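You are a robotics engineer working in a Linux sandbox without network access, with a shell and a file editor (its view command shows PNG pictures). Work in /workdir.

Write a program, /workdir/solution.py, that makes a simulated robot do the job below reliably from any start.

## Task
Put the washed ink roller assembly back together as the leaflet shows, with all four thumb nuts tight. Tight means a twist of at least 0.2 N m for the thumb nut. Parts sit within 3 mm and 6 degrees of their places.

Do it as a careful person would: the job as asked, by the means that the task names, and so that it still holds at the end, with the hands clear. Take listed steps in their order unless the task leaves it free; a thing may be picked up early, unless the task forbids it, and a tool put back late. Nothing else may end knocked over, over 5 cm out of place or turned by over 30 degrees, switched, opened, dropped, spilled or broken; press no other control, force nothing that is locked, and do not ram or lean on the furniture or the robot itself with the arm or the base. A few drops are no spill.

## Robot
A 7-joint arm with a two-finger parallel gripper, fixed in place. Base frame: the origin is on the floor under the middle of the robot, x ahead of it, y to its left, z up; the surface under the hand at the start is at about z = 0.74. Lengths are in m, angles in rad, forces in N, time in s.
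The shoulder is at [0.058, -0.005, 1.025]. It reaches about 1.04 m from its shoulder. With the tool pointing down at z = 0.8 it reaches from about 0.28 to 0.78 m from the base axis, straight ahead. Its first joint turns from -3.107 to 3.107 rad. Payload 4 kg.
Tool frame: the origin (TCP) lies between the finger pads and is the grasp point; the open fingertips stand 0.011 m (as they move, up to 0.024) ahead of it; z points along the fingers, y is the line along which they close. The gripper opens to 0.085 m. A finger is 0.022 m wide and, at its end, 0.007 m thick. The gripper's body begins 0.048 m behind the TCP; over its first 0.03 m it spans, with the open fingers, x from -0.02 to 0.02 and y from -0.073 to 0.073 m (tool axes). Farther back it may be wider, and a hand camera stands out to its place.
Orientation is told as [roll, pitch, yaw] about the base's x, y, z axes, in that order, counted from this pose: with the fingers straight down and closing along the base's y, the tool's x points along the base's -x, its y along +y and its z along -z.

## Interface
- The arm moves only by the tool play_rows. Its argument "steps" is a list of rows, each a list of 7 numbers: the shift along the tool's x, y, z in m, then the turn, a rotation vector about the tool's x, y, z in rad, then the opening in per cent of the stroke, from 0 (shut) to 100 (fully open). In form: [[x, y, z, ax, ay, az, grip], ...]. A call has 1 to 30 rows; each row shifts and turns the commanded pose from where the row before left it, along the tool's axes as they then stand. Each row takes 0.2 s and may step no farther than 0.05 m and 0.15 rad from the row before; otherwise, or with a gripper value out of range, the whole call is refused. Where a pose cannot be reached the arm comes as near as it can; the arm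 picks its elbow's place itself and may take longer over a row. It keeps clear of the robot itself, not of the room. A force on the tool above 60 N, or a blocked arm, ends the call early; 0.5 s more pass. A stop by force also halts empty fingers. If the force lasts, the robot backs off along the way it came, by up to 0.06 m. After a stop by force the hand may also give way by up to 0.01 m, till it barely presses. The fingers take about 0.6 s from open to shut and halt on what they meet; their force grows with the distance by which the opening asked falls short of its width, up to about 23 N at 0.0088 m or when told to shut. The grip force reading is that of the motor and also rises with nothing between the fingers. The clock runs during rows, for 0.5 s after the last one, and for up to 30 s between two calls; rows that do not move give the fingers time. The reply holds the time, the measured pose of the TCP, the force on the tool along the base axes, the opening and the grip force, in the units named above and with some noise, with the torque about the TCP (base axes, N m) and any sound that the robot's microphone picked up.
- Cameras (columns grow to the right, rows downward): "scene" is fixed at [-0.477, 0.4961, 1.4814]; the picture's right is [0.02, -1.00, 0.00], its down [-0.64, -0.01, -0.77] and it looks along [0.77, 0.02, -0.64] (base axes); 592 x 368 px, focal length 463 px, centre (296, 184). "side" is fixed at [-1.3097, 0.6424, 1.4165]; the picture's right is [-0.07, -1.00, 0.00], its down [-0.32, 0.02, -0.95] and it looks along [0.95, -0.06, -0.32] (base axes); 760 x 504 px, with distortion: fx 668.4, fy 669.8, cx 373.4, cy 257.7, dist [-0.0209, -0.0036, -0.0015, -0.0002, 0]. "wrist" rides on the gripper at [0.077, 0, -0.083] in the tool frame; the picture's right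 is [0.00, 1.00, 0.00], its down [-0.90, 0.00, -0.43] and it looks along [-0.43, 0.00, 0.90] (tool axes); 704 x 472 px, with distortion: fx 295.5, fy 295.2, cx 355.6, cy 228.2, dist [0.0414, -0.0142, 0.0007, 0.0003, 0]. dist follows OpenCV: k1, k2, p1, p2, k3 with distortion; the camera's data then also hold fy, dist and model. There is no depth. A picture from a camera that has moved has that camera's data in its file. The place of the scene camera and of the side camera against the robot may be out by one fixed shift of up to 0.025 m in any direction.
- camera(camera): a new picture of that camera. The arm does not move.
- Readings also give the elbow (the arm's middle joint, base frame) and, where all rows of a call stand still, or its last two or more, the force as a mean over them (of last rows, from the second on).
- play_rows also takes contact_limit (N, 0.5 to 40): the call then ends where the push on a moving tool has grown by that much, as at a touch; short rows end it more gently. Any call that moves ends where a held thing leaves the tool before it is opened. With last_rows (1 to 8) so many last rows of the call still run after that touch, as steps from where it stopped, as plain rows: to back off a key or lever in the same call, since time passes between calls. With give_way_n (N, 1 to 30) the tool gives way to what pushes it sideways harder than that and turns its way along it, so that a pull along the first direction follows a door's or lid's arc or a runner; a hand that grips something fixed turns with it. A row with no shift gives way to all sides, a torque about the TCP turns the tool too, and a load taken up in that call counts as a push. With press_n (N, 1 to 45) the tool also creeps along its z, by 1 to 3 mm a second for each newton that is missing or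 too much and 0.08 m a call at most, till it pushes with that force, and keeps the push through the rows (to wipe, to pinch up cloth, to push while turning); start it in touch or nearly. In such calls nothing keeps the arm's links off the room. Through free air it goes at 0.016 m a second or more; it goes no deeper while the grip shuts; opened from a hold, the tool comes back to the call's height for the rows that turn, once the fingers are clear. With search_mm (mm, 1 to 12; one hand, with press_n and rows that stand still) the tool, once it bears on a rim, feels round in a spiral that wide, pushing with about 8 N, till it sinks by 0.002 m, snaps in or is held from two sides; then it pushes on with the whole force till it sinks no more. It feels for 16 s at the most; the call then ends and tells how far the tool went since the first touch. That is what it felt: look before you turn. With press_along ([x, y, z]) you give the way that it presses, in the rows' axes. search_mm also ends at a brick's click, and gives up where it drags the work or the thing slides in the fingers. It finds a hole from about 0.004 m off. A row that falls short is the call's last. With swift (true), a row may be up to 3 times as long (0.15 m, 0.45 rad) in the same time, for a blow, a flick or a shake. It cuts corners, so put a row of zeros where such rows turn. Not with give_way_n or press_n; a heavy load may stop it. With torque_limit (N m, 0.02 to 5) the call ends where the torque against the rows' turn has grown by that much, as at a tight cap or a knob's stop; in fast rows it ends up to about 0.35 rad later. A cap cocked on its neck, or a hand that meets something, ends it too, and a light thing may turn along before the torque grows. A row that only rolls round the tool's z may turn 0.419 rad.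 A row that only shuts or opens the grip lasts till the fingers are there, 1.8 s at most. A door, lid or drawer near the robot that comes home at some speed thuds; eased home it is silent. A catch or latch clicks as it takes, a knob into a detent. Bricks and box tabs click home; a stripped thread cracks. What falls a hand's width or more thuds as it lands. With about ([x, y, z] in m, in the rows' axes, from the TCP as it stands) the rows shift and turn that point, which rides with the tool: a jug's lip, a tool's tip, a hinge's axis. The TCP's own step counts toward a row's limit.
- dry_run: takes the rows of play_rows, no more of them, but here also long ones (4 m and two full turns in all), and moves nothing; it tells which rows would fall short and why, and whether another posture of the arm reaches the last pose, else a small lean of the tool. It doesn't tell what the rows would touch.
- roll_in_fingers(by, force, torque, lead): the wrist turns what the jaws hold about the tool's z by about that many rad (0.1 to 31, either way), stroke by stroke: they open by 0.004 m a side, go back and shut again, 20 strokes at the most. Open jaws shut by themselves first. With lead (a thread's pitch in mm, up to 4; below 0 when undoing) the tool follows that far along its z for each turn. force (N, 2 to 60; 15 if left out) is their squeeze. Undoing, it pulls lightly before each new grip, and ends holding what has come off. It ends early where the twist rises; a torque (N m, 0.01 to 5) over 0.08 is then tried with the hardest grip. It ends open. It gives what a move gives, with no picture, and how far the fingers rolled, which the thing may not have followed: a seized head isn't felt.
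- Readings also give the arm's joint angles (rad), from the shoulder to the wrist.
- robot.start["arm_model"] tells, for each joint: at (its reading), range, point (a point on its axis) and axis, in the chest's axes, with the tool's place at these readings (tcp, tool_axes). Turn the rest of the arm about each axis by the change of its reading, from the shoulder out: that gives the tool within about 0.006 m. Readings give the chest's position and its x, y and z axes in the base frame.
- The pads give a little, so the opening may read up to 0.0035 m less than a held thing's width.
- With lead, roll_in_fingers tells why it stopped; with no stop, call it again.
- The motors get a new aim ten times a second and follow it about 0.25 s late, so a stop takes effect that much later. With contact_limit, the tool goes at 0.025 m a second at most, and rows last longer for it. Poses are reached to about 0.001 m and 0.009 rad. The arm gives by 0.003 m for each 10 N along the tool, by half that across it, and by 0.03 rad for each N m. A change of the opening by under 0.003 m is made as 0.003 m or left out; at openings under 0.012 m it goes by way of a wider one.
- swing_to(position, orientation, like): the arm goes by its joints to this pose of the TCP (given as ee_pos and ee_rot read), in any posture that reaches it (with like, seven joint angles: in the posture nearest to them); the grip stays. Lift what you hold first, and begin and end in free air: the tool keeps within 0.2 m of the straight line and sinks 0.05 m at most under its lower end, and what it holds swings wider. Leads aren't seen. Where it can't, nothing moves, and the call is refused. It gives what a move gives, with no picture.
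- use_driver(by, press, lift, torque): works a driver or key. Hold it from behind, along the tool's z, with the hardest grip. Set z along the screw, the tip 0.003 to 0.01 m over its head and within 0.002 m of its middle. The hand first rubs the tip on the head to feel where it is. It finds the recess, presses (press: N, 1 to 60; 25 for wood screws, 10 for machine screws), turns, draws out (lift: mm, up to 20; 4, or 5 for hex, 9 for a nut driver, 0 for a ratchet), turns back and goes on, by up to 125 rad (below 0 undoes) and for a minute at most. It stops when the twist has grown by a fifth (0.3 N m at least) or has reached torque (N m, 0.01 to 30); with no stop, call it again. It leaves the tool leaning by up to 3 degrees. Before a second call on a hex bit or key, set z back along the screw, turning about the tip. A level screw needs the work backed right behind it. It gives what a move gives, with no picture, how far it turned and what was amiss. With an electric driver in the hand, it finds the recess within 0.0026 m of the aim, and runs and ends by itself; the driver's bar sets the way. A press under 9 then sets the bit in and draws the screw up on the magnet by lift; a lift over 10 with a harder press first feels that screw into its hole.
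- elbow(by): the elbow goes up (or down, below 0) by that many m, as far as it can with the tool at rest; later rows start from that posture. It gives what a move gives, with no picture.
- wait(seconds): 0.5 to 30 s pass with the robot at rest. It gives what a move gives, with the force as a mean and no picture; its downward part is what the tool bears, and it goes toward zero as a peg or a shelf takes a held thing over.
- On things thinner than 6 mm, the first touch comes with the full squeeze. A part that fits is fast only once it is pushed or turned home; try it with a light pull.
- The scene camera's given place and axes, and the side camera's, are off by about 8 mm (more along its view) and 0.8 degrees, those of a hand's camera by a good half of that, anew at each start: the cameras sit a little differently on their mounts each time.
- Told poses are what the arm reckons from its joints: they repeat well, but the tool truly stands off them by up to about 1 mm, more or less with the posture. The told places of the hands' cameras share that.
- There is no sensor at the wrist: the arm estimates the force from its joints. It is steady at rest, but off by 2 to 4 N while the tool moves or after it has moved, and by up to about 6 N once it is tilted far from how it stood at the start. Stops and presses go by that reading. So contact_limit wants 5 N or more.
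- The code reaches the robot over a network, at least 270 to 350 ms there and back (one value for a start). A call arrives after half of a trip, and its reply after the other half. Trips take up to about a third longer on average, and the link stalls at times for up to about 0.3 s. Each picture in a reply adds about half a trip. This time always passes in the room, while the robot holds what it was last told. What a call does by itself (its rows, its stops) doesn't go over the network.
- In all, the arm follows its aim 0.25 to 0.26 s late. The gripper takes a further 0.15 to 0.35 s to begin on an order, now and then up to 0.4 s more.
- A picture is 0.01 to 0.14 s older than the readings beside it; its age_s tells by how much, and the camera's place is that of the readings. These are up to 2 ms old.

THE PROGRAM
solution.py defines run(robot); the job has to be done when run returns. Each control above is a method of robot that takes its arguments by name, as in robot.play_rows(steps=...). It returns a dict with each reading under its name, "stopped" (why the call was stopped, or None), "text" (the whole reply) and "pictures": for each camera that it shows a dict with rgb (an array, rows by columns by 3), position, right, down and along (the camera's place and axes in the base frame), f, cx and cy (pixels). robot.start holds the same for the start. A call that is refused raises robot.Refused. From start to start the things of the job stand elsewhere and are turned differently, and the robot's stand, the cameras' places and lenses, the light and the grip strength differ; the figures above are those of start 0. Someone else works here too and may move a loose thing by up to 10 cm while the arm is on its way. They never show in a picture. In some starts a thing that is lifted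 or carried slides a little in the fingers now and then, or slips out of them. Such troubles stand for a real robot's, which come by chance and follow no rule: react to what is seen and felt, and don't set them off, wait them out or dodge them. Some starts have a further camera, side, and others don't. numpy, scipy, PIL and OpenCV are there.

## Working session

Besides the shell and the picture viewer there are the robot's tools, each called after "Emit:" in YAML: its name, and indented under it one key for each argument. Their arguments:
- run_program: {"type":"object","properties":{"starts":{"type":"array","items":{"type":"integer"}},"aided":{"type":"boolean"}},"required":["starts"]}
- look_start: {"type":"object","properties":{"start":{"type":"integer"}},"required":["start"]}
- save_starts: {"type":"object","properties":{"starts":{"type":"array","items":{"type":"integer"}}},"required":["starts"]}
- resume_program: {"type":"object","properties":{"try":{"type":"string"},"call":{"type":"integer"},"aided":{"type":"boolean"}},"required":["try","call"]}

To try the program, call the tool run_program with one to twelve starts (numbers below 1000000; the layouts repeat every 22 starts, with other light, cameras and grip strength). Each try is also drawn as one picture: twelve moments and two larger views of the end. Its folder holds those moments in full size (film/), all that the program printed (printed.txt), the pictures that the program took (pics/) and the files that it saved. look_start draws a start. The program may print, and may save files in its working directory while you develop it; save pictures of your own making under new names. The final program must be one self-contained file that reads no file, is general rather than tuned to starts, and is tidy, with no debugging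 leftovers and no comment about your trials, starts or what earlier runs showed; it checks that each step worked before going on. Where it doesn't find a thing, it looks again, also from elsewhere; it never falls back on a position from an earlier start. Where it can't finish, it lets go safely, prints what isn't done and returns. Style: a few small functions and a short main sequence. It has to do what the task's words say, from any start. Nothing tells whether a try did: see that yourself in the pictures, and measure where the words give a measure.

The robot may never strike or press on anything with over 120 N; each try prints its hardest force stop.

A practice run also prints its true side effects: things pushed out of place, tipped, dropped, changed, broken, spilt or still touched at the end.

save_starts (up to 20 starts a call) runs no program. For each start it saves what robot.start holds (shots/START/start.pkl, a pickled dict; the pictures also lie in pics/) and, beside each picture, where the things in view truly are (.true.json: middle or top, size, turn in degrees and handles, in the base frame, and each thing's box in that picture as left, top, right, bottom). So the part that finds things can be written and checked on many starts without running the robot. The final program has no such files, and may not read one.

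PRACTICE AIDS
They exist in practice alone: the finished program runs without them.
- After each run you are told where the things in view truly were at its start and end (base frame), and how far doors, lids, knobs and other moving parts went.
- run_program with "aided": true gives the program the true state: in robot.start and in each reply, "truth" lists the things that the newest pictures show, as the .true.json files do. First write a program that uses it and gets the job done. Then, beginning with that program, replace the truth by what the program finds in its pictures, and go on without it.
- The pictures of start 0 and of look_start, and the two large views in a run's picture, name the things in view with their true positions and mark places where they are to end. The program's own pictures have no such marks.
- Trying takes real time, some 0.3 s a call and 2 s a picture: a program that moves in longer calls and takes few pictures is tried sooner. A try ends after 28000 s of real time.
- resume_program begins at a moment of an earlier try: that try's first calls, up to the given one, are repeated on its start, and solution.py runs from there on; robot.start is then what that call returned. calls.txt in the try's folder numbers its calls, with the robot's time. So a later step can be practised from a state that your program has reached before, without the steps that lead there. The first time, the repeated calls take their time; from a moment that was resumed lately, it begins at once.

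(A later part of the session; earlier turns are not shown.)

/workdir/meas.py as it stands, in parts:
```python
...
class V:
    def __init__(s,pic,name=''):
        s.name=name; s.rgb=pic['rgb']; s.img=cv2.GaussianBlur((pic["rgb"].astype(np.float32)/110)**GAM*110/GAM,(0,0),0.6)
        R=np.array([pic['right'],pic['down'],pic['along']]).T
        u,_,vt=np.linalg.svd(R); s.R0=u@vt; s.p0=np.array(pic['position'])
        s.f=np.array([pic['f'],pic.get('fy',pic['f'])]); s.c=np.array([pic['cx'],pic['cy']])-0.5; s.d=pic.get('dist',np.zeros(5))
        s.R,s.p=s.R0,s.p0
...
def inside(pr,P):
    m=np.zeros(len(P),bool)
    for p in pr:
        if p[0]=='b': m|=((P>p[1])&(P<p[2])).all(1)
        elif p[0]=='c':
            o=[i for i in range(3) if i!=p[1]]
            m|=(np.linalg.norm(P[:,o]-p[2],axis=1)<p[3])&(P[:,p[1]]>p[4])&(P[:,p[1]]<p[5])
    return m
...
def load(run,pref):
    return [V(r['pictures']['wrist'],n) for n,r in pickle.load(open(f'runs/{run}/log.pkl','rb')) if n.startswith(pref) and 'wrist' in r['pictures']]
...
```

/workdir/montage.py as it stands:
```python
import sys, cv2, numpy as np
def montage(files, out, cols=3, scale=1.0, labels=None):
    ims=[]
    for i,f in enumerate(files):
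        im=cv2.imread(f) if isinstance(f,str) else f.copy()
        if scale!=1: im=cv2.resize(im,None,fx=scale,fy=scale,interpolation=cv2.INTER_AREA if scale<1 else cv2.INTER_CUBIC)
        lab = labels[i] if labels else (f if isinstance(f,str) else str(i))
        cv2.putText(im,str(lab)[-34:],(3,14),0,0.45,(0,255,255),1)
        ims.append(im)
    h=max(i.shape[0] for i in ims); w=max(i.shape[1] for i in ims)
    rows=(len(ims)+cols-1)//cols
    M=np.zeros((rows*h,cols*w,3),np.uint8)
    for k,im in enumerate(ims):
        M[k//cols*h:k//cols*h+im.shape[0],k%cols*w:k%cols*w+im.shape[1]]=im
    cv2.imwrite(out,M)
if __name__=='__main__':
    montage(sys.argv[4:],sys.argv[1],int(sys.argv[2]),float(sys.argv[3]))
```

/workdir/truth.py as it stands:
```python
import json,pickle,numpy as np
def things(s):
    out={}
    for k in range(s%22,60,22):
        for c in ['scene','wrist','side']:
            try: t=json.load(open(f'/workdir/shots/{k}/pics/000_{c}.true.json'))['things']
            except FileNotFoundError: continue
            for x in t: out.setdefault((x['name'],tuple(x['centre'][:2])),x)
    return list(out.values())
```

```bash
mkdir -p /workdir/src; cd /workdir; cat > src/a_geometry.py <<'E'
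"""Reassemble the ink roller unit in the order of its leaflet.

Edge models of the parts are matched to the hand camera's pictures. Every part is looked at before
it is gripped, measured again in the fingers over the frame, felt into its seat and then checked.
"""
from dataclasses import dataclass, field
from functools import lru_cache
from itertools import product

import cv2
import numpy as np
from scipy.spatial.transform import Rotation

MM = 0.001
DEG = np.pi / 180
TABLE_Z = 0.74                           # first guess; measured with the frame
SHOULDER = np.array([0.06, 0.0, 1.025])
UPPER_ARM, FOREARM, WRIST_TO_TCP = 0.421, 0.314, 0.31
FINGERS_DOWN = np.diag([-1.0, 1.0, -1.0])


class Trouble(Exception):
    """A step that cannot be finished."""


# ---------------------------------------------------------------- poses

def pose(xyz=(0, 0, 0), turn=(0, 0, 0)):
    """A 4 x 4 pose from a position and a rotation vector or matrix."""
    out = np.eye(4)
    out[:3, 3] = xyz
    out[:3, :3] = turn if np.ndim(turn) == 2 else Rotation.from_rotvec(turn).as_matrix()
    return out


def spin(axis, angle):
    return pose(turn=np.eye(3)[axis] * angle)


def raised(place, height):
    return pose((0, 0, height)) @ place


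def apply(place, points):
    return points @ place[:3, :3].T + place[:3, 3]


def rotvec(place):
    return Rotation.from_matrix(place[:3, :3]).as_rotvec()


def unit(vectors):
    return vectors / (np.linalg.norm(vectors, axis=-1, keepdims=True) + 1e-12)


def apart(a, b):
    return np.linalg.norm(a[:3, 3] - b[:3, 3])


inv = np.linalg.inv


# ---------------------------------------------------------------- shapes (sizes in mm)

def prism(outline, low, high, axis=2):
    """A convex outline drawn out along an axis: its planes, and its edges with their two normals."""
    flat = np.array(outline, float) * MM
    if np.linalg.det([flat[1] - flat[0], flat[2] - flat[1]]) < 0:
        flat = flat[::-1]
    low, high = sorted((low * MM, high * MM))
    bottom, top = (np.roll(np.c_[flat, np.full(len(flat), z)], axis + 1, 1) for z in (low, high))
    up = np.eye(3)[axis]
    sides = unit(np.cross(np.roll(top, -1, 0) - top, up))
    planes = np.r_[np.c_[sides, (sides * top).sum(1)], [[*up, high], [*-up, -low]]]
    edges = []
    for i, side in enumerate(sides):
        j = (i + 1) % len(sides)
        edges += [(top[i], top[j], side, up), (bottom[i], bottom[j], side, -up),
                  (bottom[j], top[j], side, sides[j])]
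    return planes, edges


def box(x0, x1, y0, y1, z0, z1):
    return prism([(x0, y0), (x1, y0), (x1, y1), (x0, y1)], z0, z1)


def circle(radius, x=0, y=0, corners=24):
    angles = np.arange(corners) * 2 * np.pi / corners
    return np.c_[x + radius * np.cos(angles), y + radius * np.sin(angles)]


def rounded(half_x, half_y, radius):
    arcs = [(np.sign(np.cos(a)), np.sign(np.sin(a)), a) for a in (np.arange(16) + 0.5) * np.pi / 8]
    return [(i * (half_x - radius) + radius * np.cos(a) / 0.98, j * (half_y - radius) + radius * np.sin(a) / 0.98)
            for i, j, a in arcs]


def marking(outline, height):
    """The edges of an outline that lies in an upward face, such as the rim of a hole."""
    return [(a, b, -side, up) for a, b, side, up in prism(outline, 0, height)[1][::3]]


class Shape:
    """A union of prisms, with points every `step` mm along the edges that show on it."""

    def __init__(self, prisms, step, marks=()):
        self.planes = np.vstack([planes for planes, _ in prisms])
        self.first = np.cumsum([0] + [len(planes) for planes, _ in prisms[:-1]])
        rows = self._sample([edge for _, edges in prisms for edge in edges], step)
        filled = sum(self.distance(rows[:, 0] + 0.05 * MM * (i * rows[:, 2] + j * rows[:, 3])) < 0
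                     for i, j in ((1, 1), (1, -1), (-1, 1)))
        rows = rows[filled % 2 == 0]
        if marks:
            rows = np.r_[rows, self._sample(marks, step)]
        self.points, self.tangents, self.face_a, self.face_b = rows.transpose(1, 0, 2)
        self.smooth = (self.face_a * self.face_b).sum(1) > 0.8
        self.size = np.linalg.norm(self.points, axis=1).max()

    @staticmethod
    def _sample(edges, step):
        rows = []
        for a, b, face_a, face_b in edges:
            count = max(1, round(np.linalg.norm(b - a) / (step * MM)))
            rows += [(a + (b - a) * (k + 0.5) / count, unit(b - a), face_a, face_b) for k in range(count)]
        return np.array(rows)

    def distance(self, points):
        """How far points lie outside (never overrated); below 0 inside."""
        outside = points @ self.planes[:, :3].T - self.planes[:, 3]
        return np.maximum.reduceat(outside, self.first, axis=1).min(1)

    def hides(self, points, eye, grown):
        """Which of the points this shape, grown by a margin, hides from the eye."""
        slope = (eye - points) @ self.planes[:, :3].T + 1e-12
        crossing = (self.planes[:, 3] + grown - points @ self.planes[:, :3].T) / slope
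        enter = np.maximum.reduceat(np.where(slope < 0, crossing, 0), self.first, axis=1)
        leave = np.minimum.reduceat(np.where(slope > 0, crossing, 1), self.first, axis=1)
        return (np.maximum(enter, 0) < leave).any(1)

    def shows(self, eye):
        """Which of its edge points show to the eye."""
        sight = eye - self.points
        outline = (sight * self.face_a).sum(1) * (sight * self.face_b).sum(1) < 0
        seen = outline | ~self.smooth
        seen[seen] = ~self.hides(self.points[seen], eye, -0.15 * MM)
        return seen


SIDES = (-1, 1)
CORNERS = list(product(SIDES, SIDES))
PLATE_TOP, SLOT_FLOOR, WALL_TOP, BAR_TOP, STUD_TOP = 14, 41, 77, 87, 98.5
WALL_X, SLOT_Y, STUD_Y = 72, 29, 56


def frame_shape():
    parts = [box(-99.6, 99.6, -74.6, 74.6, 0, PLATE_TOP)]
    for i in SIDES:
        parts += [box(66 * i, 78 * i, -68, 68, PLATE_TOP, SLOT_FLOOR),
                  box(-29, 29, 29.6 * i, 33.3 * i, PLATE_TOP, 19), box(51.3 * i, 55 * i, -18, 18, PLATE_TOP, 19)]
    for i, j in CORNERS:
        parts += [box(66 * i, 78 * i, 10.5 * j, 18.5 * j, SLOT_FLOOR, WALL_TOP),
                  box(66 * i, 78 * i, 39.5 * j, 68 * j, SLOT_FLOOR, WALL_TOP),
                  prism(circle(3, WALL_X * i, STUD_Y * j, 12), WALL_TOP, STUD_TOP)]
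    return Shape(parts, 4)


def bearing_shape(floor):
    parts = [box(-9.5, 9.5, -5.5, 5.5, 0, floor)] + [box(-9.5, 9.5, 5.5 * j, 10 * j, 0, 36) for j in SIDES]
    return Shape(parts + [box(6.5 * i, 9.5 * i, 10 * j, 13 * j, 0, 36) for i, j in CORNERS], 2)


def roller_shape(radius):
    return Shape([prism(circle(radius), -59.7, 59.7, axis=0), prism(circle(5, corners=16), -87.7, 87.7, axis=0)], 4)


def leaflet_shape():
    """A sheet of 420 x 297 mm that leans back by 30 degrees on its stand, with its printed rules."""
    up, face = np.array([0.5, 0, 0.866]), np.array([-0.866, 0, 0.5])
    across = np.array([0, 1.0, 0])
    rules = [((s * up - 204 * across) * MM, (s * up + 204 * across) * MM, up, face) for s in LEAFLET_RULES]
    rules += [((8 * up + y * across) * MM, (262 * up + y * across) * MM, across, face) for y in (-204, 0, 204)]
    return Shape([prism([(0, 0), (259, 149.5), (258, 151.5), (0, 2.5)], -210, 210, axis=1)], 8, rules)


LEAFLET_RULES = (8, 91, 176, 262)


def tip_ahead(opening):
    """How far the fingertips stand ahead of the TCP; they swing forward as they shut."""
    return np.sqrt(0.0575 ** 2 - (opening / 2 - 0.0057) ** 2) - 0.033


@lru_cache(maxsize=None)
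def hand_shape(opening_mm, whole=False):
    """The fingers in the tool frame; if whole, also the wrist, the camera and the box behind it."""
    half, tip = opening_mm / 2, tip_ahead(opening_mm * MM) / MM
    pad = [(half, tip), (half + 7.5, tip), (half + 15, tip - 38), (half, tip - 38)]
    link = [(half, tip - 37), (half + 33, tip - 44), (max(half + 33, 66), -62), (72, -95), (0, -95)]
    parts = [box(-36, 36, -36, 36, -110, -66)]
    for j in SIDES:
        parts += [prism([(y * j, z) for y, z in pad], -11, 11, axis=0),
                  prism([(y * j, z) for y, z in link], -20, 20, axis=0)]
    if whole:
        parts += [prism(circle(48, corners=10), -360, -95), box(40, 112, -26, 26, -140, -70),
                  box(-78, -30, -32, 32, -150, -85)]
    return Shape(parts, 7)
E
cat > src/b_kinds.py <<'E'


# ---------------------------------------------------------------- the things of the job

@dataclass(eq=False)
class Kind:
    name: str
    shape: Shape                # what it looks like
    bulk: Shape                 # what the hand keeps clear of
    colour: str
    cell: float                 # grid of the search over the table, mm
    levels: tuple               # heights of the edges that this search uses, mm
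    lies: list = field(default_factory=lambda: [pose()])   # ways to rest on the table, the usual one first


@dataclass(eq=False)
class Thing:
    kind: Kind
    pose: np.ndarray
    match: float = 0.0          # how well its edges met the pictures, 0 to 1
    fitted: bool = False        # it is in its place on the frame


def block(half_x, half_y, low, high):
    return Shape([box(-half_x, half_x, -half_y, half_y, low, high)], 6)


def bearing_kind(name, floor, colour):
    return Kind(name, bearing_shape(floor), block(9.5, 13, 0, 36), colour, 1.5, (36,))


def roller_kind(name, radius, colour):
    shape = roller_shape(radius)
    return Kind(name, shape, shape, colour, 3, (29,), [pose((0, 0, 29 * MM))])


FRAME_SHAPE = frame_shape()
FRAME = Kind('roller frame', FRAME_SHAPE, FRAME_SHAPE, 'green', 4, (PLATE_TOP, WALL_TOP))
LEAFLET = Kind('leaflet', leaflet_shape(),
               Shape([prism([(0, 0), (259, 149), (0, 190)], -210, 210, axis=1)], 12),
               'any', 6, (4, 79, 152, 227, 259))
PAN = Kind('drip pan', Shape([prism(rounded(50, 28, 6), 0, 16)], 4, marking(rounded(48.5, 26.5, 4.5), 16)),
           block(50, 28, 0, 16), 'grey', 2.5, (16,))
BRONZE = bearing_kind('bronze bearing', 6, 'warm')
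NYLON = bearing_kind('nylon bearing', 24, 'grey')
RUBBER = roller_kind('rubber roller', 18, 'blue')
COPPER = roller_kind('copper roller', 15, 'warm')
BAR = Kind('keeper bar', Shape([box(-68, 68, -9, 9, 0, 10)], 3,
                               [e for i in SIDES for e in marking(circle(4, STUD_Y * i, 0, 12), 10)]),
           block(68, 9, 0, 10), 'dark', 2.5, (10,))
NUT = Kind('thumb nut', Shape([prism(circle(13.5), 5, 14)], 3, marking(circle(3.3, corners=12), 14)),
           Shape([prism(circle(13.5, corners=12), 0, 14)], 6), 'warm', 1.5, (14,))
E
cat > src/c_vision.py <<'E'


# ---------------------------------------------------------------- seeing

class View:
    """A picture of the hand camera, with its pose and its edges."""

    def __init__(self, picture, mount, tool, opening):
        u, _, vt = np.linalg.svd(np.array([picture['right'], picture['down'], picture['along']]).T)
        self.told = pose(picture['position'], u @ vt)
        self.mount = mount      # shared by all views: where the camera truly sits, from its told place
        self.focal = np.array([picture['f'], picture.get('fy', picture['f'])])
        self.centre = np.array([picture['cx'], picture['cy']]) - 0.5
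        self.lens = picture.get('dist', np.zeros(5))
        self.tool = tool
        self.fingers = hand_shape(round(opening / MM))
        self.image = cv2.GaussianBlur(picture['rgb'].astype(np.float32), (0, 0), 0.7)
        pixels = self.image[::6, ::6].reshape(-1, 3)
        light = pixels.sum(1)
        self.white = np.median(pixels[light >= np.percentile(light, 60)], axis=0)
        dx, dy = (cv2.Sobel(self.image, -1, i, 1 - i, scale=1 / 8) for i in (1, 0))
        edges = np.dstack([(dx * dx).sum(2), (dy * dy).sum(2), (dx * dy).sum(2)])
        power = edges[..., 0] + edges[..., 1]
        self.grain = max(4.0, 4 * np.sqrt(np.median(power)))
        self.edges = edges / (power + self.grain ** 2)[..., None]

    @property
    def camera(self):
        return self.told @ self.mount

    def project(self, points):
        seen = apply(inv(self.camera), points)
        x, y = np.clip(seen[..., :2] / np.maximum(seen[..., 2:], 1e-3), -2, 2).T
        k1, k2, p1, p2, k3 = self.lens
        r = x * x + y * y
        gain = 1 + r * (k1 + r * (k2 + r * k3))
        bent = np.array([x * gain + 2 * p1 * x * y + p2 * (r + 2 * x * x),
                         y * gain + 2 * p2 * x * y + p1 * (r + 2 * y * y)])
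        return bent.T * self.focal + self.centre

    def sees(self, points, others=()):
        """Which points lie in the picture with neither the fingers nor other things before them."""
        pixels = self.project(points)
        seen = ((pixels > 4) & (pixels < np.array(self.image.shape[1::-1]) - 5)).all(1)
        for shape, place in [(self.fingers, self.tool)] + [(t.kind.shape, t.pose) for t in others]:
            back = inv(place)
            seen[seen] = ~shape.hides(apply(back, points[seen]), apply(back, self.camera[:3, 3]), 0.5 * MM)
        return seen


def sample(image, pixels):
    pixels = pixels.astype(np.float32)
    return cv2.remap(image, pixels[..., 0], pixels[..., 1], cv2.INTER_LINEAR)


def visible_edges(view, shape, place, others):
    """The indices of a shape's edge points that a view shows."""
    shown = np.flatnonzero(shape.shows(apply(inv(place), view.camera[:3, 3])))
    return shown[view.sees(apply(place, shape.points[shown]), others)]


def edge_pixels(view, shape, place, index):
    """Edge points in the base frame, their pixels and the edges' normals in the picture."""
    points = apply(place, shape.points[index])
    pixels = view.project(points)
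    along = unit(view.project(points + 0.1 * MM * shape.tangents[index] @ place[:3, :3].T) - pixels)
    return points, pixels, along[:, ::-1] * (1, -1)


def nearest_edges(view, pixels, normals, reach):
    """For each pixel the offset of the likeliest edge along its normal, and that edge's strength."""
    steps = np.arange(-reach - 1, reach + 1.01, 0.25)
    lines = pixels[:, None] + steps[:, None] * normals[:, None]
    along = (normals[:, ::-1] * (1, -1))[:, None]
    profile = sum(sample(view.image, lines + k * along) for k in (-1, 0, 1)) / 3
    slope, steps = np.linalg.norm(profile[:, 6:] - profile[:, :-6], axis=2) / 1.5, steps[3:-3]
    peaks = np.where((slope[:, 1:-1] >= slope[:, :-2]) & (slope[:, 1:-1] > slope[:, 2:]), slope[:, 1:-1], 0)
    best = (np.sqrt(peaks) * np.exp(-1.4 * (steps[1:-1] / reach) ** 2)).argmax(1)
    power = peaks[np.arange(len(best)), best] ** 2
    return steps[best + 1], power / (power + view.grain ** 2)


def fit(shape, place, views, slack, others=(), reaches=(5, 3, 2, 1.5), mount_slack=None):
    """Move a shape until its edges meet those of the views.

    `slack` tells how far it may shift along and turn about its own axes. With `mount_slack` the
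    camera's seat on the hand is found along with it.
    """
    spread = np.r_[slack, np.zeros(6) if mount_slack is None else mount_slack] + 1e-7
    moved = np.zeros(12)
    for reach in reaches:
        rows, offsets, weights = [], [], []
        for view in views:
            index = visible_edges(view, shape, place, others)
            if len(index) < 8:
                continue
            points, pixels, normals = edge_pixels(view, shape, place, index)
            offset, strength = nearest_edges(view, pixels, normals, reach)
            pull = np.stack([((view.project(points + 0.1 * MM * axis) - pixels) * normals).sum(1)
                             for axis in np.eye(3)], axis=1) / (0.1 * MM)
            own, lens = pull @ place[:3, :3], -pull @ view.camera[:3, :3]
            rows.append(np.c_[own, np.cross(shape.points[index], own),
                              lens, np.cross(apply(inv(view.camera), points), lens)])
            offsets.append(offset)
            weights.append(strength)
        if not rows:
            break
        rows, offsets, weights = np.vstack(rows), np.concatenate(offsets), np.concatenate(weights)
        step = np.zeros(12)
        for scale in (1.0, 0.5, 0.3, 0.3):
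            weighted = rows.T * weights / (1 + ((offsets - rows @ step) / (scale * reach)) ** 2)
            step = np.linalg.solve(weighted @ rows + np.diag(spread ** -2.0), weighted @ offsets - moved / spread ** 2)
        moved += step
        place = place @ pose(step[:3], step[3:6])
        if mount_slack is not None:
            views[0].mount[:] = views[0].mount @ pose(step[6:9], step[9:])
    return place


def has_colour(name, colours):
    """Whether colours, given as shares of the table's white, are those of the named material."""
    red, green, blue = (colours / colours.sum(1, keepdims=True)).T
    light = colours.mean(1)
    plain = np.abs(red - blue) < 0.09
    test = {'any': light > 0, 'green': green - red > 0.04, 'blue': blue - red > 0.12, 'warm': red - blue > 0.1,
            'grey': plain & (np.abs(green - red) < 0.04) & (light > 0.35), 'dark': light < 0.45}[name]
    return test.mean() > (0.35 if name == 'warm' else 0.55)


def match(kind, place, views, others=()):
    """How well a thing at this pose explains the views, from 0 to 1."""
    shape, scores, colours = kind.shape, [], []
    for view in views:
        index = visible_edges(view, shape, place, others)
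        if len(index) < 8:
            continue
        _, pixels, normals = edge_pixels(view, shape, place, index)
        offset, _ = nearest_edges(view, pixels, normals, 2)
        xx, yy, xy = sample(view.edges, (pixels + offset[:, None] * normals)[None])[0].T
        nx, ny = normals.T
        scores.append(np.maximum((xx - yy) * (nx * nx - ny * ny) + 4 * xy * nx * ny, 0) * np.exp(-0.5 * offset ** 2))
        inner = shape.points[index] - 1.5 * MM * (shape.face_a[index] + shape.face_b[index])
        colours.append(sample(view.image, view.project(apply(place, inner))[None])[0] / view.white + 1e-3)
    if not scores or not has_colour(kind.colour, np.vstack(colours)):
        return 0.0
    scores = np.concatenate(scores)
    return scores.sum() / (len(scores) + 10)


def edge_map(views, grid, height, others):
    """The views' edges as they would lie on a level plane; the two layers hold the doubled angle."""
    size, cell = len(grid), grid[0, 1, 0] - grid[0, 0, 0]
    coarse = np.dstack([cv2.resize(grid, (size // 4, size // 4)), np.full((size // 4, size // 4), height)])
    total, weight = np.zeros((size, size, 2), np.float32), np.full((size, size), 0.3, np.float32)
    for view in views:
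        seen = view.sees(coarse.reshape(-1, 3), others).reshape(coarse.shape[:2]).astype(np.float32)
        seen *= np.minimum(1, (0.4 / np.linalg.norm(coarse - view.camera[:3, 3], axis=2)) ** 3)
        seen, pixels = (cv2.resize(a.astype(np.float32), (size, size)) for a in (seen, view.project(coarse)))
        (uy, vy), (ux, vx) = (g.transpose(2, 0, 1) for g in np.gradient(pixels, axis=(0, 1)))
        blur = 0.45 * cell * view.focal[0] / (view.camera[2, 3] - height + 0.03)
        xx, yy, xy = sample(cv2.GaussianBlur(view.edges, (0, 0), max(blur, 0.3)), pixels).transpose(2, 0, 1)
        a = xx * ux * ux + 2 * xy * ux * vx + yy * vx * vx
        b = xx * uy * uy + 2 * xy * uy * vy + yy * vy * vy
        c = xx * ux * uy + xy * (ux * vy + uy * vx) + yy * vx * vy
        total += np.dstack([a - b, 2 * c]) * (seen * (xx + yy) / (a + b + 1e-9))[..., None]
        weight += seen
    return total / weight[..., None]


def sweep(kind, lie, views, middle, half, others, count):
    """The likeliest poses of a thing that rests in a given way within a square on the table."""
    cell, shape = kind.cell * MM, kind.shape
    ticks = (np.arange(4 * int((half + shape.size) / cell / 2)) * cell) - half - shape.size
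    grid = np.dstack(np.meshgrid(middle[0] + ticks, middle[1] + ticks))
    maps = [edge_map(views, grid, middle[2] + z * MM, others) for z in kind.levels]
    shown = shape.shows(apply(inv(lie), np.array([0.02, 0.03, 5.0])))
    points, tangents = apply(lie, shape.points[shown]), shape.tangents[shown] @ lie[:3, :3].T
    gaps = np.abs(points[:, 2:] - np.array(kind.levels) * MM)
    used = (gaps.min(1) < 6 * MM) & (np.abs(tangents[:, 2]) < 0.9)
    spots, level = (points[used, 0] + 1j * points[used, 1]) / cell, gaps.argmin(1)[used]
    slants = -unit(tangents[used, :2]) @ (1, 1j) * (unit(tangents[used, :2]) @ (1, 1j))
    rim = int(np.abs(spots).max()) + 2
    inner = len(ticks) - 2 * rim
    best, best_yaw = np.zeros((inner, inner), np.float32), np.zeros((inner, inner), np.float32)
    turns = 1 if kind is NUT else 2 * rim
    for yaw in np.arange(turns * (2 if kind is LEAFLET else 1)) * np.pi / turns:
        score = np.zeros_like(best)
        for spot, slant, k in zip(spots * np.exp(1j * yaw), slants * np.exp(2j * yaw), level):
            x, y = rim + round(spot.real), rim + round(spot.imag)
            part = maps[k][y:y + inner, x:x + inner]
            score += part[..., 0] * np.float32(slant.real) + part[..., 1] * np.float32(slant.imag)
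        best_yaw[score > best] = yaw
        best = np.maximum(best, score)
    peaks = np.argwhere((best == cv2.dilate(best, np.ones((9, 9)))) & (best > 0.3 * best.max()))
    peaks = sorted(map(tuple, peaks), key=lambda p: -best[p])[:count]
    return [pose((*grid[y + rim, x + rim], middle[2]), (0, 0, best_yaw[y, x])) @ lie for y, x in peaks]
E
cat > devlib.py <<'E'
import os
os.environ.setdefault('OMP_NUM_THREADS','1'); os.environ.setdefault('OPENBLAS_NUM_THREADS','1')
import glob,pickle,time,types,sys,numpy as np,cv2
from montage import montage
import truth
def build():
    return ''.join(open(f).read() for f in sorted(glob.glob('/workdir/src/*.py')))
S=types.ModuleType('S'); sys.modules['S']=S
open('/workdir/tmp/built.py','w').write(build())
exec(compile(build(),'/workdir/tmp/built.py','exec'),S.__dict__)
def toolpose(r): return S.pose(r['ee_pos'],S.Rotation.from_euler('xyz',r['ee_rot']).as_matrix()@S.FINGERS_DOWN)
def oldviews(run,mount=None):
    mount=np.eye(4) if mount is None else mount; out={}
    for n,r in pickle.load(open(f'/workdir/runs/{run}/log.pkl','rb')):
        if 'wrist' in r['pictures']:
            out[n]=S.View(r['pictures']['wrist'],mount,toolpose(r['last']),r['last']['opening']); out[n].rgb=r['pictures']['wrist']['rgb']
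    return out
def overlay(v,things,s=1,hand=False,crop=None):
    im=cv2.resize(np.clip(v.image,0,255).astype(np.uint8)[...,::-1],None,fx=s,fy=s,interpolation=cv2.INTER_CUBIC).copy()
    allp=[]
    for t in things:
        i=S.visible_edges(v,t.kind.shape,t.pose,[o for o in things if o is not t])
        P=v.project(S.apply(t.pose,t.kind.shape.points[i])); allp.append(P)
        for p in (P+.5)*s-.5: cv2.circle(im,(int(p[0]*8),int(p[1]*8)),5,(0,0,255),-1,cv2.LINE_AA,3)
    if hand:
        g=np.mgrid[0:472:4,0:704:4].reshape(2,-1).T[:,::-1]
        d=np.c_[cv2.undistortPoints(g[:,None].astype(float),np.array([[v.focal[0],0,v.centre[0]],[0,v.focal[1],v.centre[1]],[0,0,1]]),v.lens)[:,0],np.ones(len(g))]
        for p in g[~v.sees(S.apply(v.camera,d*0.5))]: cv2.circle(im,(int(p[0]*s),int(p[1]*s)),0,(0,255,0),-1)
    if crop is not None and len(allp[0]):
        lo=np.maximum((allp[0].min(0)-crop)*s,0).astype(int); hi=((allp[0].max(0)+crop)*s).astype(int); im=im[lo[1]:hi[1],lo[0]:hi[0]]
    return im[::-1,::-1].copy()
def yaw(T): return np.degrees(np.arctan2(T[1,0],T[0,0]))
E
cat > t1.py <<'E'
from devlib import *
cal=pickle.load(open('tmp/fr2.2.pkl','rb'))[2]; mount=S.pose(cal[:3],cal[3:])
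V=oldviews('005_start0',mount)
# rectified leaflet
import meas
L=S.pose((0.4697-0.0014*.7,0.5714-0.0014*.7,0.7405),(0,0,0.7878))
vs={n:S.View(r['pictures']['wrist'],mount,np.eye(4),0.085) for n,r in pickle.load(open('runs/003_start0/log.pkl','rb'))}
s,y=np.meshgrid(np.arange(310,-15,-.5),np.arange(220,-220,-.5),indexing='ij')
im=S.sample(vs['leaf4'].image,vs['leaf4'].project(S.apply(L,np.dstack([s*.5,y,s*.866])/1000)))[...,::-1].astype(np.uint8).copy()
for k in range(0,310,10): cv2.line(im,(430,int((310-k)*2)),(436+(k%50==0)*10,int((310-k)*2)),(0,0,255))
for k in range(-210,211,10): cv2.line(im,(int((220-k)*2),590),(int((220-k)*2),596+(k%50==0)*10),(0,0,255))
montage([overlay(V['br1_hover'],[],hand=True),overlay(V['pan_hover'],[],hand=True),overlay(V['bar_grip'],[],hand=True),im],'tmp/a.png',2)
E
python3 t1.py
```

```text
(no output)
```

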